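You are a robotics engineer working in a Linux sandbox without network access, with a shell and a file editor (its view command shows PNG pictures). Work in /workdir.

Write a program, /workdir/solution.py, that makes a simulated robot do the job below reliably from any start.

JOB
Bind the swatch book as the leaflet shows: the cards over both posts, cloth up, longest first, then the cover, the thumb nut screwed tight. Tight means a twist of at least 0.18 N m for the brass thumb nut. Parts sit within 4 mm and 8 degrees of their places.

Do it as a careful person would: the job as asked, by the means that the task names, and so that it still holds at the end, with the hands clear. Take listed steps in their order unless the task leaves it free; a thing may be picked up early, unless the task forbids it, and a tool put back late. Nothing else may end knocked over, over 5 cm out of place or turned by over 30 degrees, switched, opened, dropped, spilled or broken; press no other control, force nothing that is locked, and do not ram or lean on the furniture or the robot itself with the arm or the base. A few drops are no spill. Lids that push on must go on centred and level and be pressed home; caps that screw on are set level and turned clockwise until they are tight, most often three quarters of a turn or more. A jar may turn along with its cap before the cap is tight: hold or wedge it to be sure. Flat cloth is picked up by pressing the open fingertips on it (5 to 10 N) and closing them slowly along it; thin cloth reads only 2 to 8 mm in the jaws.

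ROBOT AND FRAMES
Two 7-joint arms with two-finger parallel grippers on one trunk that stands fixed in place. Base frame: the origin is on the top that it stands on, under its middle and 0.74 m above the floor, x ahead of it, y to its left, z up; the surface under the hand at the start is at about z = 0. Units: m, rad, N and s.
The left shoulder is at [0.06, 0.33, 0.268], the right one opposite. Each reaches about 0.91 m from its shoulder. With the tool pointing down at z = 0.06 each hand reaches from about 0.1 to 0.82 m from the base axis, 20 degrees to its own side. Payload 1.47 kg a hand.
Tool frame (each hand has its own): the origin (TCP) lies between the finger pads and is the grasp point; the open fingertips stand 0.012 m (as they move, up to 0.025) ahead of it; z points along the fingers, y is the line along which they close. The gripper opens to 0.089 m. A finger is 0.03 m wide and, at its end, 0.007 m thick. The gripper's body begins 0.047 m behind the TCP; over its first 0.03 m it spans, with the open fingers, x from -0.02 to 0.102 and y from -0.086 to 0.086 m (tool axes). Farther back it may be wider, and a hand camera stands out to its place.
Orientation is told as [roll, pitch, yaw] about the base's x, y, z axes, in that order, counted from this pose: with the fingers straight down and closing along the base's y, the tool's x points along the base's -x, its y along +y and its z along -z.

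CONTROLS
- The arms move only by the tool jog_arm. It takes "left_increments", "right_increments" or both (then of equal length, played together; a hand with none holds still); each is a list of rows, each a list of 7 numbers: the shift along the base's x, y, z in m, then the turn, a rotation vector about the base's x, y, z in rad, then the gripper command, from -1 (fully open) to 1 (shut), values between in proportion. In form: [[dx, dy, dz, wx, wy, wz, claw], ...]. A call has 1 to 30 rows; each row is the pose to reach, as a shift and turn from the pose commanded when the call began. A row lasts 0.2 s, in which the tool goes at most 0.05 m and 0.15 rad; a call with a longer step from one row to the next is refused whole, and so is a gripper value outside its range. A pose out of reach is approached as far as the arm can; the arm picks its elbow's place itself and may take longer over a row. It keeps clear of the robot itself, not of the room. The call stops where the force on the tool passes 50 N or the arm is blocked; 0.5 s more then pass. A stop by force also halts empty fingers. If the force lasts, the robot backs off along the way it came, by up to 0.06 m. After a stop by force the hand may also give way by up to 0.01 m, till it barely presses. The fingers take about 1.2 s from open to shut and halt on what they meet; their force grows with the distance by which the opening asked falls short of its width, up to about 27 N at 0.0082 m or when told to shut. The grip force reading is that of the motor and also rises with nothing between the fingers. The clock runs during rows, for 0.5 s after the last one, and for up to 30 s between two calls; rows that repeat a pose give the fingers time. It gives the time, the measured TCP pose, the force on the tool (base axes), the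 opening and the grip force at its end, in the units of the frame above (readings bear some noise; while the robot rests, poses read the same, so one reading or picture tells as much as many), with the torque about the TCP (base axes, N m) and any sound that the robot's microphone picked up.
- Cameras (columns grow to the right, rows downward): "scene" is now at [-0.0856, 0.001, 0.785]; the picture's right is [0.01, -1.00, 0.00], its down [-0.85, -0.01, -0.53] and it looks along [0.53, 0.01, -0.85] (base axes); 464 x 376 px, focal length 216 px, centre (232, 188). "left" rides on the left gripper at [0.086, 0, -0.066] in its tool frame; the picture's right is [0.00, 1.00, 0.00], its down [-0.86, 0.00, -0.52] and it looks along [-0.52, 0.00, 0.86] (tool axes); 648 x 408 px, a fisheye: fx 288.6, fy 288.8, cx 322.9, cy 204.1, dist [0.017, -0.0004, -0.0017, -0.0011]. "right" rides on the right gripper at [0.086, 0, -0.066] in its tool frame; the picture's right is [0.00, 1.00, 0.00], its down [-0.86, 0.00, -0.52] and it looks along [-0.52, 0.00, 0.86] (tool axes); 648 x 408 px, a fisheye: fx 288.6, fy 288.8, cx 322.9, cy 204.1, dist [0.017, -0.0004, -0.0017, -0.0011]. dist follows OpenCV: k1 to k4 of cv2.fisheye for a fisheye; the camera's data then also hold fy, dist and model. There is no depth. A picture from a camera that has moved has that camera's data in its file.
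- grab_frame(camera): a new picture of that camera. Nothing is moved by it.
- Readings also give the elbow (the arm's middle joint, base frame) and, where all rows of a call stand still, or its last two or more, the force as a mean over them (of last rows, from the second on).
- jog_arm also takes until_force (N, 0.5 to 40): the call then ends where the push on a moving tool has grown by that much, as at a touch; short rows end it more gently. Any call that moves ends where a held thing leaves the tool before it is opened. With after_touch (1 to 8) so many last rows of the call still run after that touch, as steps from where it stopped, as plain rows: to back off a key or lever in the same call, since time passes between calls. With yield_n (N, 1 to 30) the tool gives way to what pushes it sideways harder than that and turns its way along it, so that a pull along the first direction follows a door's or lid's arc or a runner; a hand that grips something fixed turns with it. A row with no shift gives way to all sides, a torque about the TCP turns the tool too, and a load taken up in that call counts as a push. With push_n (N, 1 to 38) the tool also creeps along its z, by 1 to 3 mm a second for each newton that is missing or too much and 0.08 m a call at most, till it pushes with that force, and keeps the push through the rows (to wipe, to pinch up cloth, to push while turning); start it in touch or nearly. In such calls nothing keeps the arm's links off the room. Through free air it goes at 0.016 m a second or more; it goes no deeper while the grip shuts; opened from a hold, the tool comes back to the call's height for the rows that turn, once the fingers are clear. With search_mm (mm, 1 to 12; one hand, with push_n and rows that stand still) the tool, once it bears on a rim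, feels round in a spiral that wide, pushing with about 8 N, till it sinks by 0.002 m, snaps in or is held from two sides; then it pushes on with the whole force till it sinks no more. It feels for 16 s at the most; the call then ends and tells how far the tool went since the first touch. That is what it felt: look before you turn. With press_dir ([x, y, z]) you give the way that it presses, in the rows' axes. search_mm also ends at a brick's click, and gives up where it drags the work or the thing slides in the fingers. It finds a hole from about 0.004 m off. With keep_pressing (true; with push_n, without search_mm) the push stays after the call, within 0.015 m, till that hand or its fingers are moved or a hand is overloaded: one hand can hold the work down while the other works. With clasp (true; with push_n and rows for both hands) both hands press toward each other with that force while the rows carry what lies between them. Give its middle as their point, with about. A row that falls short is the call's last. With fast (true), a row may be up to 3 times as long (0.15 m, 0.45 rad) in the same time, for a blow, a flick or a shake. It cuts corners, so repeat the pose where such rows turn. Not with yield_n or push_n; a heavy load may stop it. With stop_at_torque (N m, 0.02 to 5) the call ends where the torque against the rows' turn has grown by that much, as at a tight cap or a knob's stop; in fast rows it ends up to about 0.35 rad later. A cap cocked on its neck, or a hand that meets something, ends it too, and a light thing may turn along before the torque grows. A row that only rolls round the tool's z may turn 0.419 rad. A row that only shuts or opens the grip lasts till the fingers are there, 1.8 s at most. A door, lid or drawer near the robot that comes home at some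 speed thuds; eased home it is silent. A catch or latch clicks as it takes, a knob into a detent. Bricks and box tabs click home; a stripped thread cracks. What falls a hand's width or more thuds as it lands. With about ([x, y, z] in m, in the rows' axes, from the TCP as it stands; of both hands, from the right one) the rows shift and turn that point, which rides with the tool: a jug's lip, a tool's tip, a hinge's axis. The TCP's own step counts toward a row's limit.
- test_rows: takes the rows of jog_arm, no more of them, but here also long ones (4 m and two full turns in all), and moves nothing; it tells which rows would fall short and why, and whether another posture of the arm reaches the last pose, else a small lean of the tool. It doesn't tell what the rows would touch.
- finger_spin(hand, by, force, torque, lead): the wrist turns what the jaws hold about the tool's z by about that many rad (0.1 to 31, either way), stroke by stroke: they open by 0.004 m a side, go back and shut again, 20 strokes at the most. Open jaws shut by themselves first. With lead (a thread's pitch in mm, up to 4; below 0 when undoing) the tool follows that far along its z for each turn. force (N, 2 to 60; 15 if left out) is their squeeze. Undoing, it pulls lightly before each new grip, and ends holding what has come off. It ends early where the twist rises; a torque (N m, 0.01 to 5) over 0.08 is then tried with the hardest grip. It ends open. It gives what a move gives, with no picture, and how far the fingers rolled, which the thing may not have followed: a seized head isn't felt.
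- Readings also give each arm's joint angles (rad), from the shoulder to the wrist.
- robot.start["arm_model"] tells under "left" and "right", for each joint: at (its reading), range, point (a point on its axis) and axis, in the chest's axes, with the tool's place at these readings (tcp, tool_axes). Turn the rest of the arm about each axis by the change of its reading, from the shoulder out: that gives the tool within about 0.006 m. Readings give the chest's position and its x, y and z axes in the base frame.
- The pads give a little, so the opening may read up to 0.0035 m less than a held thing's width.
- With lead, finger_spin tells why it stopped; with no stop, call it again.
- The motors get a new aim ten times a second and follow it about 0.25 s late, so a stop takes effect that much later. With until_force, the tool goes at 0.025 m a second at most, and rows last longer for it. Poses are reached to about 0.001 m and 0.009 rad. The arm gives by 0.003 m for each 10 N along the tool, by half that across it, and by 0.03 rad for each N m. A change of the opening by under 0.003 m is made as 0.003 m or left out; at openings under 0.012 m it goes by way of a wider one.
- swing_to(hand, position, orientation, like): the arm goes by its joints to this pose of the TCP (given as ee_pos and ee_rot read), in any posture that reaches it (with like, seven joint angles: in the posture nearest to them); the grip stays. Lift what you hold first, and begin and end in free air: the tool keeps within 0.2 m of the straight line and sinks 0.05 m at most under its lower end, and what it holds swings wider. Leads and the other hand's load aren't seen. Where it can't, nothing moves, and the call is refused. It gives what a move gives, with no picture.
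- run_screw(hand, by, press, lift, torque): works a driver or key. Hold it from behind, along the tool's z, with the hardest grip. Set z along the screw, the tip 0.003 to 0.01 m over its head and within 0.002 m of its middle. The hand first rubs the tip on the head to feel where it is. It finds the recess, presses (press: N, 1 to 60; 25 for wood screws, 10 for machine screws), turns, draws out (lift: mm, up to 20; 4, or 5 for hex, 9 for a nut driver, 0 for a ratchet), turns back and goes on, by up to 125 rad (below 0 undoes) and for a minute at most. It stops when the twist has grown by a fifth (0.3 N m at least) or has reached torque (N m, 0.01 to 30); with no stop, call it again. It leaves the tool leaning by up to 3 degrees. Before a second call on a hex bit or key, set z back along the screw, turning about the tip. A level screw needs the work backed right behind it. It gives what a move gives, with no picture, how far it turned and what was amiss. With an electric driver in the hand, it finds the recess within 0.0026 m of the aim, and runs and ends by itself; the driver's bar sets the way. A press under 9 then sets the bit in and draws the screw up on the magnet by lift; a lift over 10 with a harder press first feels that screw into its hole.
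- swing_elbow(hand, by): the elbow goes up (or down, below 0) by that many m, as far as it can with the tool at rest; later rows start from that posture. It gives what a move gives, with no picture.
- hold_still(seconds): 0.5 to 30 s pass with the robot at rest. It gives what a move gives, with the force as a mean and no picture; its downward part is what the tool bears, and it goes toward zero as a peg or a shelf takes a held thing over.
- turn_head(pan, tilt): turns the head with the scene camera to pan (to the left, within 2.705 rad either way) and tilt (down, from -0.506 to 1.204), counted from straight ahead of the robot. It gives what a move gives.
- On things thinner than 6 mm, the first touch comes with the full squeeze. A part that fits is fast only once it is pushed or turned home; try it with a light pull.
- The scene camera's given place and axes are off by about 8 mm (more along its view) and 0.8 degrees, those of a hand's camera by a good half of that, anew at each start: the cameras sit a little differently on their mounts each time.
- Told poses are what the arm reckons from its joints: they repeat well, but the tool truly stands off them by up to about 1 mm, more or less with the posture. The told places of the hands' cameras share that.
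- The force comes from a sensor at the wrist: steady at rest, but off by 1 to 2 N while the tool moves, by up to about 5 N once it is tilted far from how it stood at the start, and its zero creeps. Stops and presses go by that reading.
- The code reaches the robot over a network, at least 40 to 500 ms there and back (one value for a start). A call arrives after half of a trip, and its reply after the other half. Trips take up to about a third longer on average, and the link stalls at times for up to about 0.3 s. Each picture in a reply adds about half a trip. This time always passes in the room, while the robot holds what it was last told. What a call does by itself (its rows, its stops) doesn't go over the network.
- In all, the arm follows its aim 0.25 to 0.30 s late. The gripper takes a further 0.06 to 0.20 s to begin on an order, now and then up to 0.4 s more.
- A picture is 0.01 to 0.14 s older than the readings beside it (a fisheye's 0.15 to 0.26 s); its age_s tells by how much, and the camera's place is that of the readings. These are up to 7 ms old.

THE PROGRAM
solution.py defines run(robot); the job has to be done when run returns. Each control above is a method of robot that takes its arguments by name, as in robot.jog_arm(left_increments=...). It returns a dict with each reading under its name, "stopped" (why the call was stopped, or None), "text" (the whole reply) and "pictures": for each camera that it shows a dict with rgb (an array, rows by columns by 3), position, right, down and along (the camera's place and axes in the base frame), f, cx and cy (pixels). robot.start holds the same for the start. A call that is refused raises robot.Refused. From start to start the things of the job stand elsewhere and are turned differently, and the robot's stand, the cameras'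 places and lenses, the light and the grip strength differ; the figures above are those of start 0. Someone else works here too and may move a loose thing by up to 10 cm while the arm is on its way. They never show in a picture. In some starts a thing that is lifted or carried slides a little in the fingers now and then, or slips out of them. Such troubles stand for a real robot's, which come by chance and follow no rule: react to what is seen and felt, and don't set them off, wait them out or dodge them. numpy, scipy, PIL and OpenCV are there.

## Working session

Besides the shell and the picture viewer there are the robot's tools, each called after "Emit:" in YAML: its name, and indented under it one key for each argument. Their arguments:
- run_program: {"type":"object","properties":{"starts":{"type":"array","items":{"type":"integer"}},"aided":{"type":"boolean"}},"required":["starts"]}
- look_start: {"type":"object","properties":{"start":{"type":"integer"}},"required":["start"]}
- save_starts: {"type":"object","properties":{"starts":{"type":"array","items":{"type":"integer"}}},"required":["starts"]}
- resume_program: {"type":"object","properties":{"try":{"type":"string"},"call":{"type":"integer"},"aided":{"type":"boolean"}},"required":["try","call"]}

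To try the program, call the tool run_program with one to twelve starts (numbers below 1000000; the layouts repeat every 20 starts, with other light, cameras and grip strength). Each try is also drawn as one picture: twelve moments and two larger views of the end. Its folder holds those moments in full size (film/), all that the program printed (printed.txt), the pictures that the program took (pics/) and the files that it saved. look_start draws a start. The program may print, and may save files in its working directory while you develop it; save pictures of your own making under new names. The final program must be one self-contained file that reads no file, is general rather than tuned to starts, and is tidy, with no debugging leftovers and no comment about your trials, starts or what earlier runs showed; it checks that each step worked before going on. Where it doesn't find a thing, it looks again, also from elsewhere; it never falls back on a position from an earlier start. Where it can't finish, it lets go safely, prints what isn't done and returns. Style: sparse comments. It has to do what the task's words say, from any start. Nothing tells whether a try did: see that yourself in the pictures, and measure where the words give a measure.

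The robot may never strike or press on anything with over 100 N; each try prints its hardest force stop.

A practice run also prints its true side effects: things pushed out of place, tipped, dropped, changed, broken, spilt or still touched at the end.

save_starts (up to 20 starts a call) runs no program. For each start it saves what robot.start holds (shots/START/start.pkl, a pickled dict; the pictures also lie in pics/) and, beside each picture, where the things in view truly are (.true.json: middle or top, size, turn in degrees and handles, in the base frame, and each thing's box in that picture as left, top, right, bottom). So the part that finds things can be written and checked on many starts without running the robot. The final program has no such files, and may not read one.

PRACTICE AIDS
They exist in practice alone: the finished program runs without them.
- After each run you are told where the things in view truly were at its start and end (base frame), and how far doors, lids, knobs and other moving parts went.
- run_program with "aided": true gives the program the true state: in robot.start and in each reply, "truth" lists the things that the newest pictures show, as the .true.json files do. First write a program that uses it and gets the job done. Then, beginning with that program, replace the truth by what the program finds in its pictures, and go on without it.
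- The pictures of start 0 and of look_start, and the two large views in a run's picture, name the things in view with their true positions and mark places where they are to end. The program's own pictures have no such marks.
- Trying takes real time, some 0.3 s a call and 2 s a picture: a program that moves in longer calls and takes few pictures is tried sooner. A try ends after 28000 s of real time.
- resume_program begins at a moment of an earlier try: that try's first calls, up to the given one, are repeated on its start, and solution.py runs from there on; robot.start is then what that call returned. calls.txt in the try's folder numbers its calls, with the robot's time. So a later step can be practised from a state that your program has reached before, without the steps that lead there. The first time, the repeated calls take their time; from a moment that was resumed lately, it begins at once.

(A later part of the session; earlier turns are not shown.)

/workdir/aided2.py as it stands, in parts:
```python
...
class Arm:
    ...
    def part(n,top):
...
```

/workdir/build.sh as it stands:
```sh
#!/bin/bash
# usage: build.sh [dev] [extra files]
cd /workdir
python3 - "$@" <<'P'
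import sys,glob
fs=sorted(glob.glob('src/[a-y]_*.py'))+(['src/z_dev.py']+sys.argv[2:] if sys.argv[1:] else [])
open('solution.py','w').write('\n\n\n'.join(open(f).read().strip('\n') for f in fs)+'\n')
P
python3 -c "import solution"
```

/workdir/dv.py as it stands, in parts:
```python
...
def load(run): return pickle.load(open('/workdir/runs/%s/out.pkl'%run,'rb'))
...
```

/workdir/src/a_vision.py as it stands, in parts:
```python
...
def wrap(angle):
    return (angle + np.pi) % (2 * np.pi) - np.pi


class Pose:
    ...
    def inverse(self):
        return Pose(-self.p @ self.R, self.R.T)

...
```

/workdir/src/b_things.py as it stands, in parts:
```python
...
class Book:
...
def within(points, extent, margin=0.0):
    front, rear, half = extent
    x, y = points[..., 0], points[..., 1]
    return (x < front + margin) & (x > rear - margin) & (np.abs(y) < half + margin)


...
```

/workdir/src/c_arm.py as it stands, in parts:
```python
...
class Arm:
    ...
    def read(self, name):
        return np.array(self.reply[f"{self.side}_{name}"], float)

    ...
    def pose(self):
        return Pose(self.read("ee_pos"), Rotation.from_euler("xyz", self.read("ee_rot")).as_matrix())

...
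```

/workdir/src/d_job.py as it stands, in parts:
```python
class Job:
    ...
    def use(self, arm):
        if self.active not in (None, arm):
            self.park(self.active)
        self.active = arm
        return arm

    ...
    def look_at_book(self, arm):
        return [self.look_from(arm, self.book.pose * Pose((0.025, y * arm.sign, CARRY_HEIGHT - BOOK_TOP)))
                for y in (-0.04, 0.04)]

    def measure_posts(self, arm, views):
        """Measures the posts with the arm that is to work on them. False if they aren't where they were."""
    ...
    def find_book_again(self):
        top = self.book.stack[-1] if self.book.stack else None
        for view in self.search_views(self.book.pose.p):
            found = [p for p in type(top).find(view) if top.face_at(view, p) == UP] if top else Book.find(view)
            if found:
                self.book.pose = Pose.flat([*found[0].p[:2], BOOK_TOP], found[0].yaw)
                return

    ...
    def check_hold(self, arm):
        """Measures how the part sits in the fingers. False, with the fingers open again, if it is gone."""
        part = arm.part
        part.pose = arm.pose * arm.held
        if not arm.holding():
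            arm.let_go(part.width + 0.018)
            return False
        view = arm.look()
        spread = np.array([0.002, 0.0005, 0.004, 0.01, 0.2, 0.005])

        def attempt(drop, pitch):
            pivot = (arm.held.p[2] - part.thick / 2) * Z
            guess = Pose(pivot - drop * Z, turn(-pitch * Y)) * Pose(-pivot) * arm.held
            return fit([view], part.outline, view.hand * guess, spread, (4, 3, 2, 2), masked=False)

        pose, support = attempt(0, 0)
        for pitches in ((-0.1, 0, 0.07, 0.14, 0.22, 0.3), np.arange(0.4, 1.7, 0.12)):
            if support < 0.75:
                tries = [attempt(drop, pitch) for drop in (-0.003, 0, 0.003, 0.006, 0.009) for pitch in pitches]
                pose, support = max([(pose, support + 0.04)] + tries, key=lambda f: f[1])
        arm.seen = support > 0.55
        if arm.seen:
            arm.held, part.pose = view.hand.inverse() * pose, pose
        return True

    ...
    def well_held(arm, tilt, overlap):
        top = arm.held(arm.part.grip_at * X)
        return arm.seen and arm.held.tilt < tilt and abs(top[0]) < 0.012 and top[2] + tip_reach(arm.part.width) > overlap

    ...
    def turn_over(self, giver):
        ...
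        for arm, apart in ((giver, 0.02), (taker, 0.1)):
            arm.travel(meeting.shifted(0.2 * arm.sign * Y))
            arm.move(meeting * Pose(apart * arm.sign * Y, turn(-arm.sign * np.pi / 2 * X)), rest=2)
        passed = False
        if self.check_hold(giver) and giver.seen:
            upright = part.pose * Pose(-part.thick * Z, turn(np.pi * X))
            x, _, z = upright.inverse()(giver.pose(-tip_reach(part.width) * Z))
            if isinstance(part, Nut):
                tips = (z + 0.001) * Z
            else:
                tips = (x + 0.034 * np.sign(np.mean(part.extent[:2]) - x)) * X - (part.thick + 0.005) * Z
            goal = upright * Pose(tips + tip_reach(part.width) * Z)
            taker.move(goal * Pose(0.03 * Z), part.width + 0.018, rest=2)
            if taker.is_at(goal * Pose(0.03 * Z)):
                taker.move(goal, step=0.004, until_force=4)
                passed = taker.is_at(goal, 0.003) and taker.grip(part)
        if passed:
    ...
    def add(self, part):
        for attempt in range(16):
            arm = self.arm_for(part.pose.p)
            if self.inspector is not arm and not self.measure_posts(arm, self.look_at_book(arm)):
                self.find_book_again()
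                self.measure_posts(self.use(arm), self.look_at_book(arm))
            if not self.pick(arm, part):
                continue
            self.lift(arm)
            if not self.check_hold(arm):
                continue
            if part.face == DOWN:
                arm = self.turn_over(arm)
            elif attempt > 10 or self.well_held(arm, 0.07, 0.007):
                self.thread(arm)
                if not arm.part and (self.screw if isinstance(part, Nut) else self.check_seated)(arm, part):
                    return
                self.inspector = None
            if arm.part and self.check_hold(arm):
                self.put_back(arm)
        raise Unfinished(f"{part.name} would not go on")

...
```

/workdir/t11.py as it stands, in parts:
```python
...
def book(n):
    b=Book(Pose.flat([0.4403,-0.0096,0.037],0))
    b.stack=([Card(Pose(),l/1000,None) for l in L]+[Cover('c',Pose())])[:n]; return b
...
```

```bash
cd /workdir && grep '##\|!!!!' runs/017_start6/log.txt | cut -c1-160 | grep -v 'measure_posts -> True' | head -150
```

```text
15 ## calibrate -> (, , , , , ) [ 4.49  0.6   5.13  0.09 -0.08 -0.62][439.63  39.31  37.  ]|[ 0.   -0.    0.09] (best 1.00 of 327)
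29 ## calibrate -> (, , , , , ) [ 0.58  6.33  3.36 -0.01  0.2  -0.28][441.28  39.99  37.  ]|[-0.   -0.   -0.21] (best 1.00 of 270)
29 ## take_stock -> None 
37 ## spot -> True the 151 mm card face 1 [391.8  134.68  39.27]|[-0.    0.    0.07] (best 0.99 of 2)
39 ## spot -> True the 151 mm card face 1 [391.76 134.98  39.24]|[-0.    0.    0.05] (best 1.00 of 2)
43 ## check_hold -> True [  7.32  -0.18 -11.83]|[-0.26  0.19 -0.15] (best 0.90 of 1)
43 ## pick -> True  (best 0.90 of 1)
45 ## check_hold -> True [  7.32  -0.28 -11.85]|[-0.35  0.2  -0.23] (best 0.82 of 1)
!!!! DROP the 151 mm card at [433.   40.  134.7]|[ 0.17 -0.29  0.  ]
50 ## check_hold -> False None (best 0.00 of 0)
55 ## on_top -> None the 151 mm card (best 0.25 of 7)
59 ## measure_posts -> False left [439.78  39.84  37.  ]|[-0.   -0.   -0.22] sup 0.13 (best 0.13 of 1)
63 ## find_book_again -> None  (best 0.74 of 3)
68 ## measure_posts -> False left [305.72  39.52  37.  ]|[  0.     0.   179.99] sup 0.21 (best 0.21 of 1)
71 ## spot -> True the 151 mm card face 1 [438.39  39.69  93.36]|[  1.25 -20.21   0.83] (best 1.00 of 38)
71 ## spot -> True the 106 mm card face 1 [487.67 -54.97  40.11]|[ 0.   -0.    0.05] (best 1.00 of 3)
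71 ## spot -> False the 85 mm card face 1 [326.62 -55.93  40.92]|[-0.    0.   -0.15] (best 1.00 of 39)
71 ## spot -> True the 66 mm card face 1 [487.64 134.46  39.24]|[ 0.   -0.    0.07] (best 1.00 of 2)
71 ## pick -> False  (best 1.00 of 2)
76 ## measure_posts -> False left [305.72  39.52  37.  ]|[  0.     0.   179.99] sup 0.21 (best 0.21 of 1)
104 ## find_book_again -> None  (best 0.94 of 38)
110 ## measure_posts -> False left [305.72  39.52  37.  ]|[  0.     0.   179.99] sup 0.23 (best 0.23 of 1)
113 ## spot -> True the 151 mm card face 1 [437.99  40.15  94.2 ]|[ -0.28 -22.74   0.59] (best 0.96 of 1)
113 ## spot -> True the 106 mm card face 1 [487.89 -54.69  39.89]|[ 0.   -0.    0.24] (best 1.00 of 2)
113 ## spot -> False the 85 mm card face 1 [326.62 -55.93  40.92]|[-0.    0.   -0.15] (best 1.00 of 25)
113 ## spot -> True the 66 mm card face 1 [488.06 135.14  38.67]|[ 0.   -0.    0.21] (best 1.00 of 2)
115 ## spot -> False the 151 mm card face 1 [437.99  40.15  94.2 ]|[ -0.28 -22.74   0.59] (best 1.00 of 29)
120 ## check_hold -> True [  7.26  -0.3  -10.99]|[-0.33 -6.16  0.06] (best 0.82 of 1)
120 ## pick -> True  (best 0.82 of 1)
122 ## check_hold -> True [  7.35  -0.32 -11.12]|[-0.37 -6.16  0.07] (best 0.72 of 31)
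123 ## check_hold -> True [  7.36  -0.31 -11.11]|[-0.39 -6.17  0.08] (best 0.73 of 31)
128 ## put_back -> None  (best 0.00 of 0)
133 ## measure_posts -> False left [305.72  39.52  37.  ]|[  0.     0.   179.99] sup 0.15 (best 0.15 of 1)
136 ## find_book_again -> None  (best 0.99 of 3)
142 ## spot -> True the 151 mm card face 1 [393.56 133.75  39.39]|[ 0.    0.   -0.11] (best 1.00 of 2)
144 ## spot -> True the 151 mm card face 1 [393.64 133.69  39.12]|[-0.    0.   -0.02] (best 1.00 of 2)
148 ## check_hold -> True [  7.01  -0.32 -11.57]|[-0.05  0.31 -0.04] (best 0.82 of 1)
148 ## pick -> True  (best 0.82 of 1)
150 ## check_hold -> True [  7.02  -0.35 -11.55]|[-0.03  0.3  -0.04] (best 0.74 of 31)
152 ## check_hold -> True [  7.03  -0.35 -11.57]|[-0.    0.28 -0.06] (best 0.75 of 1)
158 ## lower -> True [ 0.02  0.55 11.04]|[-0.    0.16 -0.01] (best 0.00 of 0)
159 ## check_hold -> True [  6.91  -0.31 -11.41]|[0.05 0.29 0.02] (best 0.70 of 86)
165 ## on_top -> [ 0.06  0.   -0.58  0.19  0.17  0.01] the 151 mm card (best 0.91 of 1)
165 ## add -> None  (best 0.83 of 1)
172 ## spot -> True the 139 mm card face 1 [ 489.15 -139.85   39.42]|[-0.   -0.   -0.21] (best 1.00 of 2)
174 ## spot -> True the 139 mm card face 1 [ 489.36 -139.83   39.17]|[-0.    0.   -0.16] (best 1.00 of 2)
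178 ## check_hold -> True [  7.3    0.33 -11.66]|[-0.04  0.46  0.01] (best 0.86 of 1)
178 ## pick -> True  (best 0.86 of 1)
180 ## check_hold -> True [  7.3    0.36 -11.62]|[ 0.1   0.44 -0.  ] (best 0.86 of 1)
!!!! DROP the 139 mm card at [443.3   3.5 135.5]|[-0.11 -0.4  -0.11]
185 ## check_hold -> False None (best 0.00 of 0)
190 ## on_top -> None the 139 mm card (best 0.68 of 7)
196 ## spot -> True the 139 mm card face 1 [456.1    0.37  39.65]|[16.61 -0.05  0.21] (best 1.00 of 20)
196 ## spot -> False the 106 mm card face 1 [487.89 -54.69  39.89]|[ 0.   -0.    0.24] (best 1.00 of 22)
196 ## spot -> False the 85 mm card face 1 [326.62 -55.93  40.92]|[-0.    0.   -0.15] (best 1.00 of 22)
196 ## pick -> False  (best 1.00 of 22)
198 ## spot -> True the 139 mm card face 1 [455.45   0.59  40.68]|[16.72  0.36  0.06] (best 0.99 of 1)
198 ## spot -> False the 106 mm card face 1 [487.89 -54.69  39.89]|[ 0.   -0.    0.24] (best 1.00 of 39)
198 ## spot -> True the 85 mm card face 1 [327.3  -54.35  39.4 ]|[-0.    0.   -0.06] (best 1.00 of 2)
200 ## spot -> True the 139 mm card face 1 [455.78   0.84  40.24]|[16.92  0.03  0.33] (best 1.00 of 1)
205 ## check_hold -> True [ 76.81   0.08 -19.52]|[ 0.21 -0.13 -0.14] (best 0.97 of 1)
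205 ## pick -> True  (best 0.97 of 1)
207 ## check_hold -> True [ 76.99   0.09 -19.52]|[ 0.2  -0.3  -0.16] (best 0.72 of 31)
208 ## check_hold -> True [ 76.98   0.09 -19.52]|[ 0.17 -0.28 -0.17] (best 0.72 of 31)
213 ## put_back -> None  (best 0.00 of 0)
215 ## spot -> True the 139 mm card face 1 [ 488.2  -141.03   39.05]|[-0.    0.   -0.32] (best 1.00 of 2)
217 ## spot -> True the 139 mm card face 1 [ 488.36 -140.76   39.37]|[-0.    0.   -0.35] (best 1.00 of 2)
221 ## check_hold -> True [  7.2    0.39 -11.24]|[-0.06  0.17  0.04] (best 0.82 of 1)
221 ## pick -> True  (best 0.82 of 1)
223 ## check_hold -> True [  7.19   0.41 -11.26]|[-0.17  0.27  0.03] (best 0.78 of 1)
225 ## check_hold -> True [  7.29   0.43 -11.41]|[-0.24  0.31  0.04] (best 0.81 of 1)
231 ## lower -> True [ 0.34  0.34 14.83]|[-0.13  0.02 -0.06] (best 0.00 of 0)
232 ## check_hold -> True [  7.11   0.48 -11.18]|[-0.33  0.43  0.02] (best 0.70 of 86)
238 ## on_top -> [ 0.3  -0.1  -0.93 -0.73 -0.01 -0.31] the 139 mm card (best 0.89 of 1)
238 ## add -> None  (best 0.86 of 1)
241 ## spot -> True the 131 mm card face 1 [487.61 304.57  39.03]|[-0.  0.  0.] (best 1.00 of 2)
243 ## spot -> True the 131 mm card face 1 [487.39 304.64  39.41]|[-0.    0.    0.08] (best 1.00 of 2)
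247 ## check_hold -> True [105.04   0.78 -11.71]|[0.01 0.31 0.09] (best 0.91 of 1)
247 ## pick -> True  (best 0.91 of 1)
253 ## check_hold -> True [105.22   0.57 -11.86]|[-0.11  0.35  0.26] (best 0.75 of 1)
260 ## turn_over ->   (best 0.75 of 1)
265 ## put_back -> None  (best 0.00 of 0)
!!!! FLIPPED
267 ## spot -> True the 131 mm card face -1 [ 490.37 -140.89   39.93]|[-0.    0.   -0.72] (best 1.00 of 29)
267 ## spot -> True the 106 mm card face 1 [488.99 -55.73  40.42]|[-0.   -0.   -0.23] (best 0.98 of 2)
267 ## spot -> False the 85 mm card face 1 [327.3  -54.35  39.4 ]|[-0.    0.   -0.06] (best 1.00 of 44)
267 ## spot -> False the cover face 1 [ 293.13 -140.2    42.89]|[ 0.   -0.   -0.16] (best 0.72 of 12)
267 ## spot -> False the thumb nut face 1 [ 360.92 -224.63   42.  ]|[0. 0. 0.] (best 0.65 of 44)
269 ## spot -> True the 131 mm card face -1 [ 490.6  -141.08   39.59]|[ 0.    0.   -0.88] (best 1.00 of 12)
273 ## check_hold -> True [105.21   1.05 -11.6 ]|[ 0.5  -0.08  0.05] (best 0.80 of 1)
273 ## pick -> True  (best 0.80 of 1)
275 ## check_hold -> True [105.3    1.05 -11.6 ]|[0.46 0.02 0.15] (best 0.65 of 86)
280 ## check_hold -> True [105.84   1.05 -11.91]|[0.43 0.   0.19] (best 0.61 of 86)
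287 ## turn_over ->   (best 0.61 of 86)
288 ## check_hold -> True [ 70.95  -0.71 -15.84]|[0.17 0.42 0.  ] (best 0.76 of 31)
293 ## put_back -> None  (best 0.00 of 0)
299 ## spot -> True the 131 mm card face 1 [486.55 302.29  39.43]|[ 0.    0.   -0.14] (best 1.00 of 2)
301 ## spot -> True the 131 mm card face 1 [486.82 302.51  39.37]|[-0.    0.   -0.09] (best 0.99 of 2)
305 ## check_hold -> True [  6.96  -0.15 -10.42]|[-0.01  0.28 -0.15] (best 0.85 of 1)
305 ## pick -> True  (best 0.85 of 1)
307 ## check_hold -> True [  7.06  -0.2  -10.54]|[-0.2   0.39 -0.25] (best 0.77 of 1)
309 ## check_hold -> True [  7.03  -0.21 -10.47]|[-0.47  0.27 -0.26] (best 0.82 of 1)
315 ## lower -> True [ 0.23 -0.26 19.4 ]|[-0.35 -0.31 -0.06] (best 0.00 of 0)
316 ## check_hold -> True [  6.98  -0.21 -10.41]|[-0.84  0.31 -0.29] (best 0.78 of 1)
322 ## on_top -> [ 0.51 -0.36 -0.54  0.29  0.25  0.12] the 131 mm card (best 0.90 of 1)
322 ## add -> None  (best 0.88 of 1)
324 ## spot -> True the 118 mm card face 1 [358.77 219.7   39.66]|[-0.    0.    0.16] (best 1.00 of 2)
326 ## spot -> True the 118 mm card face 1 [358.93 219.68  39.46]|[-0.    0.    0.07] (best 0.99 of 2)
330 ## check_hold -> True [  6.7   -0.3  -11.66]|[-0.15  0.39 -0.13] (best 0.83 of 1)
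330 ## pick -> True  (best 0.83 of 1)
332 ## check_hold -> True [  6.73  -0.33 -11.67]|[-0.28  0.35 -0.16] (best 0.78 of 1)
!!!! DROP the 118 mm card at [392.9 128.2 137.6]|[ 0.23 -0.52 -0.11]
337 ## check_hold -> False None (best 0.00 of 0)
342 ## on_top -> None the 118 mm card (best 0.92 of 1)
348 ## spot -> True the 118 mm card face 1 [403.89 127.99  39.61]|[0.   0.   0.72] (best 1.00 of 14)
348 ## spot -> True the 95 mm card face 1 [487.28 219.52  39.56]|[ 0.   -0.    0.23] (best 1.00 of 2)
348 ## spot -> True the 66 mm card face 1 [488.44 135.46  38.17]|[ 0.   -0.    0.28] (best 1.00 of 2)
348 ## pick -> False  (best 1.00 of 2)
350 ## spot -> True the 118 mm card face 1 [403.76 128.28  39.67]|[0.   0.   0.71] (best 1.00 of 2)
350 ## spot -> False the 95 mm card face 1 [487.28 219.52  39.56]|[ 0.   -0.    0.23] (best 1.00 of 43)
350 ## spot -> True the 66 mm card face 1 [488.93 134.95  37.76]|[0.   0.   0.33] (best 1.00 of 2)
352 ## spot -> True the 118 mm card face 1 [404.14 128.08  39.49]|[0.   0.   0.62] (best 1.00 of 2)
356 ## check_hold -> True [  6.37  -0.26 -11.62]|[ 0.05  0.22 -0.19] (best 0.83 of 1)
356 ## pick -> True  (best 0.83 of 1)
358 ## check_hold -> True [  6.42  -0.32 -11.74]|[-0.05  0.33 -0.24] (best 0.79 of 1)
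360 ## check_hold -> True [  6.4   -0.32 -11.77]|[-0.23  0.37 -0.27] (best 0.77 of 1)
366 ## lower -> True [ 0.25 -0.28 22.09]|[-0.11 -0.2   0.08] (best 0.00 of 0)
367 ## check_hold -> True [  6.04  -0.24 -11.49]|[-0.38  0.68 -0.4 ] (best 0.72 of 86)
373 ## on_top -> [ 0.25 -0.38 -0.59 -0.33 -0.16 -0.24] the 118 mm card (best 0.87 of 1)
373 ## add -> None  (best 0.87 of 1)
376 ## spot -> True the cover face 1 [ 294.47 -139.69   41.04]|[ 0.    0.   -0.09] (best 1.00 of 2)
378 ## spot -> True the cover face 1 [ 294.36 -139.91   42.03]|[ 0.    0.   -0.07] (best 1.00 of 2)
382 ## check_hold -> True [26.38  0.33 -9.07]|[ 0.1  -0.2  -0.01] (best 0.98 of 1)
382 ## pick -> True  (best 0.98 of 1)
388 ## check_hold -> True [26.68  0.41 -9.22]|[ 0.01 -0.06 -0.03] (best 0.93 of 1)
395 ## turn_over ->   (best 0.93 of 1)
400 ## put_back -> None  (best 0.00 of 0)
!!!! FLIPPED
402 ## spot -> True the cover face -1 [485.07 302.02  42.11]|[-0.    0.    0.41] (best 1.00 of 2)
402 ## spot -> True the 95 mm card face 1 [487.58 219.97  40.21]|[ 0.   -0.    0.09] (best 1.00 of 3)
402 ## spot -> False the 74 mm card face 1 [314.31 304.41  38.49]|[ 0.   -0.   -0.15] (best 1.00 of 29)
404 ## spot -> True the cover face -1 [485.45 302.44  42.55]|[-0.    0.    0.51] (best 1.00 of 2)
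408 ## check_hold -> True [26.27 -0.18 -8.71]|[-0.13  0.26  0.12] (best 0.88 of 1)
408 ## pick -> True  (best 0.88 of 1)
410 ## check_hold -> True [26.62 -0.18 -8.73]|[-0.27 -0.29  0.22] (best 0.98 of 1)
415 ## check_hold -> True [26.62 -0.23 -8.98]|[-0.24  0.17  0.25] (best 1.00 of 1)
422 ## turn_over ->   (best 1.00 of 1)
423 ## check_hold -> True [ -8.6    0.22 -13.7 ]|[ 0.66 -1.58  0.23] (best 0.76 of 31)
428 ## put_back -> None  (best 0.00 of 0)
434 ## spot -> True the cover face 1 [ 489.96 -141.21   41.96]|[-0.   0.  -0.7] (best 1.00 of 2)
```

```bash
cd /workdir && grep '##\|!!!!' runs/017_start6/log.txt | cut -c1-160 | grep -v 'measure_posts -> True' | tail -n +151; grep -A28 '^46[0-9] ## pick' runs/017_start6/log.txt | grep -v '##' | cut -c1-200 | head -40; python3 - <<'E'
import pickle
d=pickle.load(open('/workdir/runs/017_start6/out.pkl','rb'))
for i,e in list(enumerate(d))[-12:]: t=e['truth']['brass thumb nut']; print(i,e['n'],e['tag'],t['centre'],t.get('tilt'))
E
```

```text
434 ## spot -> True the 106 mm card face 1 [489.3  -55.51  40.07]|[-0.   -0.   -0.28] (best 0.96 of 3)
434 ## spot -> False the 85 mm card face 1 [327.3  -54.35  39.4 ]|[-0.    0.   -0.06] (best 1.00 of 48)
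434 ## spot -> False the thumb nut face 1 [ 360.92 -224.63   42.  ]|[0. 0. 0.] (best 0.75 of 44)
436 ## spot -> True the cover face 1 [ 490.08 -140.71   42.67]|[-0.    0.   -0.59] (best 0.93 of 2)
440 ## check_hold -> True [ 9.52  0.4  -9.62]|[ 0.36 -0.72 -0.03] (best 0.85 of 1)
440 ## pick -> True  (best 0.85 of 1)
442 ## check_hold -> True [ 9.66  0.42 -9.78]|[ 0.37 -0.85 -0.03] (best 0.86 of 1)
444 ## check_hold -> True [ 9.81  0.42 -9.91]|[ 0.36 -1.1  -0.03] (best 0.85 of 1)
454 ## lower -> True [ 0.54  0.92 28.58]|[-0.27  0.11 -0.18] (best 0.00 of 0)
455 ## check_hold -> True [ 9.55  0.39 -9.71]|[ 0.35 -0.93 -0.01] (best 0.66 of 86)
461 ## on_top -> [-0.52  0.27 -1.19 -0.01  0.    0.01] the cover (best 0.97 of 1)
461 ## add -> None  (best 0.81 of 1)
463 ## spot -> True the thumb nut face 1 [ 362.05 -224.95   39.83]|[0. 0. 0.] (best 0.98 of 4)
465 ## spot -> True the thumb nut face 1 [ 362.06 -224.66   40.43]|[0. 0. 0.] (best 1.00 of 4)
469 ## check_hold -> True [ -1.09   0.38 -18.02]|[ 0.34 -0.42 -0.  ] (best 0.99 of 1)
469 ## pick -> True  (best 0.99 of 1)
475 ## check_hold -> True [ -0.97   0.46 -18.17]|[ 0.29  0.08 -0.  ] (best 0.99 of 1)
482 ## turn_over ->   (best 0.99 of 1)
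487 ## put_back -> None  (best 0.00 of 0)
!!!! FLIPPED
489 ## spot -> True the thumb nut face 1 [ 360.79 -224.91   39.26]|[-0. -0.  0.] (best 0.98 of 4)
491 ## spot -> True the thumb nut face 1 [ 360.73 -224.88   40.48]|[-0.  0. -0.] (best 0.98 of 5)
495 ## check_hold -> True [ -0.49   0.41 -12.23]|[ 0.43 -0.35 -0.  ] (best 0.98 of 1)
495 ## pick -> True  (best 0.98 of 1)
497 ## check_hold -> True [ -0.71   0.45 -11.99]|[0.37 0.02 0.  ] (best 0.98 of 1)
499 ## check_hold -> True [ -0.7    0.44 -12.03]|[0.34 0.14 0.  ] (best 0.99 of 1)
505 ## lower -> True [ 0.86  0.11 63.46]|[-0.29 -0.09 -0.27] (best 0.00 of 0)
506 ## check_hold -> True [ -0.63   0.4  -11.94]|[0.36 0.32 0.  ] (best 1.00 of 1)
508 ## add -> None  (best 1.00 of 1)
470 872.7 rise<lift<_exp r [ 363.4 -225.1  139.4] rot[-0.007, 0.0, -0.002] F[0.1, -0.5, -0.4] T[0.07, 0.02, 0.0] op28.1 [] 
471 875.0 travel<_travel2<turn_over r [ 461.1 -160.7  300.1] rot[-0.007, 0.0, -0.002] F[0.1, -0.3, -0.1] T[0.05, 0.03, 0.01] op28.1 [] 
472 878.7 turn_over<_exp<run r [461.1  19.6 299.6] rot[1.566, 0.004, 0.0] F[0.4, -0.3, 0.7] T[-0.22, 0.0, 0.06] op28.1 [] 
473 881.2 travel<_travel2<turn_over l [460.8 238.7 300.3] rot[0.0, -0.003, 0.0] F[-0.6, -0.4, -1.6] T[0.05, -0.08, -0.03] op88.9 [] 
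474 884.9 turn_over<_exp<run l [460.2 139.1 300.9] rot[-1.572, -0.002, 0.002] F[-1.1, 0.4, -0.6] T[-0.11, 0.01, 0.13] op88.9 [] 
475   pic 145 check_hold<turn_over<_exp drift [-0.16  0.08  0.14]
476 887.1 turn_over<_exp<run l [460.1  98.6 300.5] rot[-1.573, 0.007, 0.005] F[-0.9, 0.3, -0.5] T[-0.1, 0.02, 0.09] op46.0 [] 
477 889.6 turn_over<_exp<run l [460.2  68.7 300.5] rot[-1.571, 0.007, 0.005] F[-0.6, 0.5, -0.7] T[-0.13, 0.02, 0.06] op46.0 ['until_force'] 
478 891.7 grip<turn_over<_exp l [461.4  71.  300.4] rot[-1.573, 0.007, 0.009] F[-0.8, 4.3, -0.7] T[-0.13, 0.02, 0.06] op14.1 [] 
479 893.6 let_go<turn_over<_exp l [460.6  69.1 300.4] rot[-1.571, 0.007, 0.009] F[-1.1, 0.2, -0.4] T[-0.08, 0.02, 0.12] op46.0 [] 
480 895.1 turn_over<_exp<run l [460.1 149.  300.8] rot[-1.573, 0.007, 0.007] F[-0.6, 0.2, -0.3] T[-0.08, 0.02, 0.05] op46.0 [] 
481 898.8 travel<_travel2<park l [353.  419.6 240.6] rot[-0.002, -0.005, 0.003] F[-0.3, -0.4, -1.4] T[0.06, -0.04, -0.03] op88.9 [] 
482 902.9 turn_over<_exp<run r [461.1 -60.6 299.3] rot[-0.002, 0.0, -0.005] F[0.0, -0.1, -0.3] T[0.01, 0.02, 0.0] op28.1 [] 
483 905.2 travel<_travel2<put_back r [ 362.7 -225.3  299.3] rot[-0.007, 0.0, -0.005] F[0.2, -0.4, -0.6] T[0.05, 0.04, 0.0] op28.1 [] 
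484 908.6 put_back<_exp<run r [ 363.  -225.    74.4] rot[-0.007, 0.0, -0.004] F[0.2, -0.4, 0.0] T[0.05, 0.03, 0.0] op28.1 [] 
485 910.8 put_back<_exp<run r [ 362.3 -225.    58.1] rot[-0.007, 0.0, -0.004] F[0.1, -0.6, 0.8] T[0.08, 0.01, 0.0] op28.1 ['until_force'] stopped in row 5 (right hand): the force on the tool changed b
486 912.2 let_go<put_back<_exp r [ 362.4 -225.    58.1] rot[-0.007, 0.0, -0.004] F[-0.1, -0.5, 0.1] T[0.07, 0.0, 0.0] op39.9 [] 
487 913.7 rise<put_back<_exp r [ 362.6 -225.   140.3] rot[-0.005, -0.003, -0.003] F[0.0, -0.5, 0.0] T[0.07, 0.02, -0.01] op39.9 [] 
!!!! FLIPPED
488 915.2 travel<_travel2<approach r [ 361.5 -224.3  140.2] rot[-0.007, 0.0, -0.004] F[-0.1, -0.3, 0.3] T[0.04, 0.0, 0.0] op46.0 [] 
489   pic 146 approach<pick<add drift [-0.3  -0.03 -0.58]
490 917.6 approach<pick<add r [ 361.6 -225.4   83.8] rot[-0.007, 0.0, -0.005] F[-0.1, -0.3, 0.4] T[0.03, -0.01, 0.0] op46.0 [] 
491   pic 147 approach<pick<add drift [-0.29  0.02 -0.1 ]
140 459 look_at_book<check_seated<add [0.36, -0.225, 0.035] 0
141 461 look_at_book<check_seated<add [0.36, -0.225, 0.035] 0
142 463 approach<pick<_exp [0.36, -0.225, 0.035] 0
143 465 approach<pick<_exp [0.36, -0.225, 0.035] 0
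144 469 check_hold<pick<_exp [0.36, -0.225, 0.035] 0
145 475 check_hold<turn_over<_exp [0.458, 0.044, 0.3] 90
146 489 approach<pick<add [0.359, -0.225, 0.035] 0
147 491 approach<pick<add [0.359, -0.225, 0.035] 0
148 495 check_hold<pick<add [0.359, -0.225, 0.035] 0
149 497 check_hold<add<_exp [0.359, -0.225, 0.121] 0
150 499 check_hold<thread<add [0.439, 0.04, 0.127] 1
151 506 check_hold<thread<add [0.44, 0.04, 0.094] 0
```

```bash
cd /workdir && python3 - <<'E'
p='src/d_job.py'; s=open(p).read()
s=s.replace('''            if self.inspector is not arm and not self.measure_posts(arm, self.look_at_book(arm)):
                self.find_book_again()
                self.measure_posts(self.use(arm), self.look_at_book(arm))
''','''            if self.inspector is not arm and not self.measure_posts(arm, self.look_at_book(arm)):
                if not within(self.book.pose.inverse()(part.pose.p), Book.extent, 0.03):
                    self.find_book_again()
                    self.measure_posts(self.use(arm), self.look_at_book(arm))
''')
s=s.replace("            elif attempt > 10 or self.well_held(arm, 0.07, 0.007):","            elif attempt > 8 or self.inspector is arm and self.well_held(arm, 0.07, 0.007):")
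s=s.replace('''            if found:
                self.book.pose''','''            if found and abs(wrap(found[0].yaw - self.book.pose.yaw)) < 1:
                self.book.pose''')
s=s.replace('''        for pitches in ((-0.1, 0, 0.07, 0.14, 0.22, 0.3), np.arange(0.4, 1.7, 0.12)):
            if support < 0.75:''','''        for enough, pitches in ((0.75, (-0.1, 0, 0.07, 0.14, 0.22, 0.3)), (0.65, np.arange(0.4, 1.7, 0.12))):
            if support < enough:''')
s=s.replace("tips = (z + 0.001) * Z","tips = (z + 0.0015) * Z")
open(p,'w').write(s)
E
./build.sh dev
```

```text
(no output)
```

Emit:
run_program:
  starts: [20,21,22,23]
  aided: true

```text
start 20: the program ran to its end; ended at 769 s after 459 calls; force stops 0; side effects: none; picture: runs/018_start20/film.png
truly, at the start (base frame, m): green swatch card middle [0.332, 0.135, 0.038], turned -90.0 degrees; orange swatch card middle [0.433, -0.14, 0.038], turned -90.0 degrees; cream swatch card middle [0.439, 0.305, 0.038], turned -90.0 degrees; blue swatch card middle [0.315, 0.22, 0.038], turned -90.0 degrees; yellow swatch card middle [0.45, -0.055, 0.038], turned -90.0 degrees; purple swatch card middle [0.455, 0.22, 0.038], turned -90.0 degrees; teal swatch card middle [0.299, -0.055, 0.038], turned -90.0 degrees; red swatch card middle [0.293, 0.305, 0.038], turned -90.0 degrees; pink swatch card middle [0.472, 0.135, 0.038], turned -90.0 degrees; black book cover middle [0.282, -0.14, 0.04], turned -90.0 degrees; brass thumb nut middle [0.36, -0.225, 0.035], turned -90.0 degrees; swatch book back middle [0.38, 0.04, 0.061], turned -90.0 degrees; swatch work board middle [0.38, 0.04, 0.018], turned -90.0 degrees; swatch book leaflet middle [0.635, 0.05, 0.133], turned -89.0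 degrees
truly, at the end (base frame, m): green swatch card middle [0.381, 0.039, 0.039], turned -90.0 degrees; orange swatch card middle [0.386, 0.039, 0.043], turned -90.0 degrees; cream swatch card middle [0.391, 0.039, 0.047], turned -90.0 degrees; blue swatch card middle [0.397, 0.039, 0.051], turned -90.0 degrees; yellow swatch card middle [0.402, 0.039, 0.055], turned -90.0 degrees; purple swatch card middle [0.408, 0.04, 0.059], turned -90.0 degrees; teal swatch card middle [0.413, 0.04, 0.063], turned -90.0 degrees; red swatch card middle [0.419, 0.04, 0.067], turned -90.0 degrees; pink swatch card middle [0.424, 0.04, 0.071], turned -90.0 degrees; black book cover middle [0.43, 0.039, 0.077], turned -90.0 degrees; brass thumb nut middle [0.44, 0.039, 0.088], turned -131.0 degrees; teal t-shirt middle [0.528, 0.554, 0.036], its own corners (two of the hem, then the upper outer ends) [[0.519, 0.572, 0.025], [0.513, 0.551, 0.005], [0.588, 0.535, 0.005], [0.423, 0.53, 0.012]], the middle of its top edge [0.524, 0.492, 0.005], 19% lying open; sample basket middle [0.52, 0.55, 0.03], turned -90.0 degrees; checked neckerchief middle [0.542, -0.469, 0.021], its own corners [[0.514, -0.506, 0.001], [0.441, -0.42, 0.004], [0.515, -0.406, 0.025], [0.67, -0.557, 0.001]], 26% lying open; swatch book back middle [0.38, 0.04, 0.061], turned -90.0 degrees; swatch work board middle [0.38, 0.04, 0.018], turned -90.0 degrees
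the 151 mm card is on
the 139 mm card is on
the 131 mm card is on
the 117 mm card is on
the 106 mm card is on
the 96 mm card is on
the 85 mm card is on
the 73 mm card is on
the 66 mm card is on
the cover is on
the thumb nut is tightened with 0.24 N m
the thumb nut is on

start 21: the program ran to its end; ended at 704 s after 459 calls; force stops 0; side effects: none; picture: runs/018_start21/film.png
truly, at the start (base frame, m): green swatch card middle [0.332, 0.085, 0.038], turned -90.0 degrees; orange swatch card middle [0.434, -0.19, 0.038], turned -90.0 degrees; cream swatch card middle [0.439, 0.255, 0.038], turned -90.0 degrees; blue swatch card middle [0.315, 0.17, 0.038], turned -90.0 degrees; yellow swatch card middle [0.45, -0.105, 0.038], turned -90.0 degrees; purple swatch card middle [0.455, 0.17, 0.038], turned -90.0 degrees; teal swatch card middle [0.299, -0.105, 0.038], turned -90.0 degrees; red swatch card middle [0.293, 0.255, 0.038], turned -90.0 degrees; pink swatch card middle [0.472, 0.085, 0.038], turned -90.0 degrees; black book cover middle [0.282, -0.19, 0.04], turned -90.0 degrees; brass thumb nut middle [0.36, -0.275, 0.035], turned -90.0 degrees; swatch book back middle [0.38, -0.01, 0.061], turned -90.0 degrees; swatch work board middle [0.38, -0.01, 0.018], turned -90.0 degrees; swatch book leaflet middle [0.643, -0.017, 0.133], turned -92.0 degrees; checked neckerchief middle [0.542, -0.518, 0.021], its own corners [[0.514, -0.556, 0.001], [0.441, -0.469, 0.004], [0.515, -0.456, 0.025], [0.67, -0.607, 0.001]], 26% lying open
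truly, at the end (base frame, m): green swatch card middle [0.381, -0.009, 0.039], turned -90.0 degrees; orange swatch card middle [0.386, -0.009, 0.043], turned -90.0 degrees; cream swatch card middle [0.392, -0.009, 0.047], turned -90.0 degrees; blue swatch card middle [0.397, -0.009, 0.051], turned -90.0 degrees; yellow swatch card middle [0.403, -0.008, 0.055], turned -91.0 degrees; purple swatch card middle [0.408, -0.009, 0.059], turned -91.0 degrees; teal swatch card middle [0.414, -0.009, 0.063], turned -89.0 degrees; red swatch card middle [0.419, -0.009, 0.067], turned -89.0 degrees; pink swatch card middle [0.424, -0.009, 0.071], turned -89.0 degrees; black book cover middle [0.43, -0.009, 0.077], turned -89.0 degrees; brass thumb nut middle [0.44, -0.009, 0.088], turned -131.0 degrees; teal t-shirt middle [0.527, 0.504, 0.036], its own corners (two of the hem, then the upper outer ends) [[0.519, 0.522, 0.025], [0.513, 0.502, 0.005], [0.588, 0.485, 0.005], [0.423, 0.48, 0.012]], the middle of its top edge [0.524, 0.442, 0.005], 19% lying open; sample basket middle [0.52, 0.5, 0.03], turned -90.0 degrees; checked neckerchief middle [0.542, -0.518, 0.021], its own corners [[0.514, -0.556, 0.001], [0.441, -0.469, 0.004], [0.515, -0.456, 0.025], [0.67, -0.607, 0.001]], 26% lying open; swatch book back middle [0.38, -0.009, 0.061], turned -90.0 degrees; swatch work board middle [0.38, -0.01, 0.018], turned -90.0 degrees
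the 150 mm card is on
the 138 mm card is on
the 131 mm card is on
the 117 mm card is on
the 106 mm card is on
the 95 mm card is on
the 84 mm card is on
the 73 mm card is on
the 66 mm card is on
the cover is on
the thumb nut is tightened with 0.26 N m
the thumb nut is on

start 22: the program ran to its end; ended at 797 s after 473 calls; force stops 0; side effects: none; picture: runs/018_start22/film.png
truly, at the start (base frame, m): green swatch card middle [0.332, 0.085, 0.038], turned -90.0 degrees; orange swatch card middle [0.434, -0.19, 0.038], turned -90.0 degrees; cream swatch card middle [0.439, 0.255, 0.038], turned -90.0 degrees; blue swatch card middle [0.315, 0.17, 0.038], turned -90.0 degrees; yellow swatch card middle [0.45, -0.105, 0.038], turned -90.0 degrees; purple swatch card middle [0.455, 0.17, 0.038], turned -90.0 degrees; teal swatch card middle [0.299, -0.105, 0.038], turned -90.0 degrees; red swatch card middle [0.293, 0.255, 0.038], turned -90.0 degrees; pink swatch card middle [0.472, 0.085, 0.038], turned -90.0 degrees; black book cover middle [0.282, -0.19, 0.04], turned -90.0 degrees; brass thumb nut middle [0.36, -0.275, 0.035], turned -90.0 degrees; swatch book back middle [0.38, -0.01, 0.061], turned -90.0 degrees; swatch work board middle [0.38, -0.01, 0.018], turned -90.0 degrees; swatch book leaflet middle [0.636, 0.007, 0.133], turned -91.0 degrees; teal t-shirt middle [0.527, 0.504, 0.036], its own corners (two of the hem, then the upper outer ends) [[0.519, 0.522, 0.025], [0.513, 0.502, 0.005], [0.588, 0.485, 0.005], [0.423, 0.48, 0.012]], the middle of its top edge [0.524, 0.442, 0.005], 19% lying open; sample basket middle [0.52, 0.5, 0.03], turned -90.0 degrees
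truly, at the end (base frame, m): green swatch card middle [0.38, -0.01, 0.039], turned -91.0 degrees; orange swatch card middle [0.386, -0.01, 0.043], turned -91.0 degrees; cream swatch card middle [0.391, -0.01, 0.047], turned -90.0 degrees; blue swatch card middle [0.397, -0.011, 0.051], turned -90.0 degrees; yellow swatch card middle [0.402, -0.011, 0.055], turned -90.0 degrees; purple swatch card middle [0.408, -0.011, 0.059], turned -90.0 degrees; teal swatch card middle [0.413, -0.01, 0.063], turned -90.0 degrees; red swatch card middle [0.418, -0.01, 0.067], turned -90.0 degrees; pink swatch card middle [0.424, -0.01, 0.071], turned -90.0 degrees; black book cover middle [0.429, -0.01, 0.077], turned -90.0 degrees; brass thumb nut middle [0.44, -0.01, 0.088], turned -127.0 degrees; teal t-shirt middle [0.527, 0.504, 0.036], its own corners (two of the hem, then the upper outer ends) [[0.519, 0.522, 0.025], [0.513, 0.502, 0.005], [0.588, 0.485, 0.005], [0.423, 0.48, 0.012]], the middle of its top edge [0.524, 0.442, 0.005], 19% lying open; sample basket middle [0.52, 0.5, 0.03], turned -90.0 degrees; checked neckerchief middle [0.542, -0.518, 0.021], its own corners [[0.514, -0.556, 0.001], [0.441, -0.469, 0.004], [0.515, -0.456, 0.025], [0.67, -0.607, 0.001]], 26% lying open; swatch book back middle [0.38, -0.01, 0.061], turned -90.0 degrees; swatch work board middle [0.38, -0.01, 0.018], turned -90.0 degrees
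the 150 mm card is on
the 139 mm card is on
the 132 mm card is on
the 117 mm card is on
the 106 mm card is on
the 95 mm card is on
the 84 mm card is on
the 73 mm card is on
the 66 mm card is on
the cover is on
the thumb nut is tightened with 0.21 N m
the thumb nut is on

start 23: the program ran to its end; ended at 849 s after 472 calls; force stops 0; side effects: none; picture: runs/018_start23/film.png
truly, at the start (base frame, m): green swatch card middle [0.332, 0.085, 0.038], turned -90.0 degrees; orange swatch card middle [0.434, -0.19, 0.038], turned -90.0 degrees; cream swatch card middle [0.439, 0.255, 0.038], turned -90.0 degrees; blue swatch card middle [0.315, 0.17, 0.038], turned -90.0 degrees; yellow swatch card middle [0.45, -0.105, 0.038], turned -90.0 degrees; purple swatch card middle [0.455, 0.17, 0.038], turned -90.0 degrees; teal swatch card middle [0.299, -0.105, 0.038], turned -90.0 degrees; red swatch card middle [0.293, 0.255, 0.038], turned -90.0 degrees; pink swatch card middle [0.472, 0.085, 0.038], turned -90.0 degrees; black book cover middle [0.282, -0.19, 0.04], turned -90.0 degrees; brass thumb nut middle [0.36, -0.275, 0.035], turned -90.0 degrees; swatch book back middle [0.38, -0.01, 0.061], turned -90.0 degrees; swatch work board middle [0.38, -0.01, 0.018], turned -90.0 degrees; swatch book leaflet middle [0.639, -0.035, 0.133], turned -93.0 degrees
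truly, at the end (base frame, m): green swatch card middle [0.38, -0.009, 0.039], turned -90.0 degrees; orange swatch card middle [0.386, -0.009, 0.043], turned -90.0 degrees; cream swatch card middle [0.391, -0.009, 0.047], turned -90.0 degrees; blue swatch card middle [0.397, -0.009, 0.051], turned -90.0 degrees; yellow swatch card middle [0.402, -0.009, 0.055], turned -90.0 degrees; purple swatch card middle [0.408, -0.01, 0.059], turned -90.0 degrees; teal swatch card middle [0.413, -0.01, 0.063], turned -90.0 degrees; red swatch card middle [0.418, -0.01, 0.067], turned -90.0 degrees; pink swatch card middle [0.424, -0.009, 0.071], turned -89.0 degrees; black book cover middle [0.429, -0.009, 0.077], turned -90.0 degrees; brass thumb nut middle [0.44, -0.009, 0.088], turned -145.0 degrees; teal t-shirt middle [0.527, 0.504, 0.036], its own corners (two of the hem, then the upper outer ends) [[0.519, 0.522, 0.025], [0.513, 0.502, 0.005], [0.588, 0.485, 0.005], [0.423, 0.48, 0.012]], the middle of its top edge [0.524, 0.442, 0.005], 19% lying open; sample basket middle [0.52, 0.5, 0.03], turned -90.0 degrees; checked neckerchief middle [0.542, -0.518, 0.021], its own corners [[0.514, -0.556, 0.001], [0.441, -0.469, 0.004], [0.515, -0.456, 0.025], [0.67, -0.607, 0.001]], 26% lying open; swatch book back middle [0.38, -0.009, 0.061], turned -90.0 degrees; swatch work board middle [0.38, -0.01, 0.018], turned -90.0 degrees
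the 151 mm card is on
the 139 mm card is on
the 131 mm card is on
the 117 mm card is on
the 106 mm card is on
the 96 mm card is on
the 84 mm card is on
the 74 mm card is on
the 66 mm card is on
the cover is on
the thumb nut is tightened with 0.23 N m
the thumb nut is on
```

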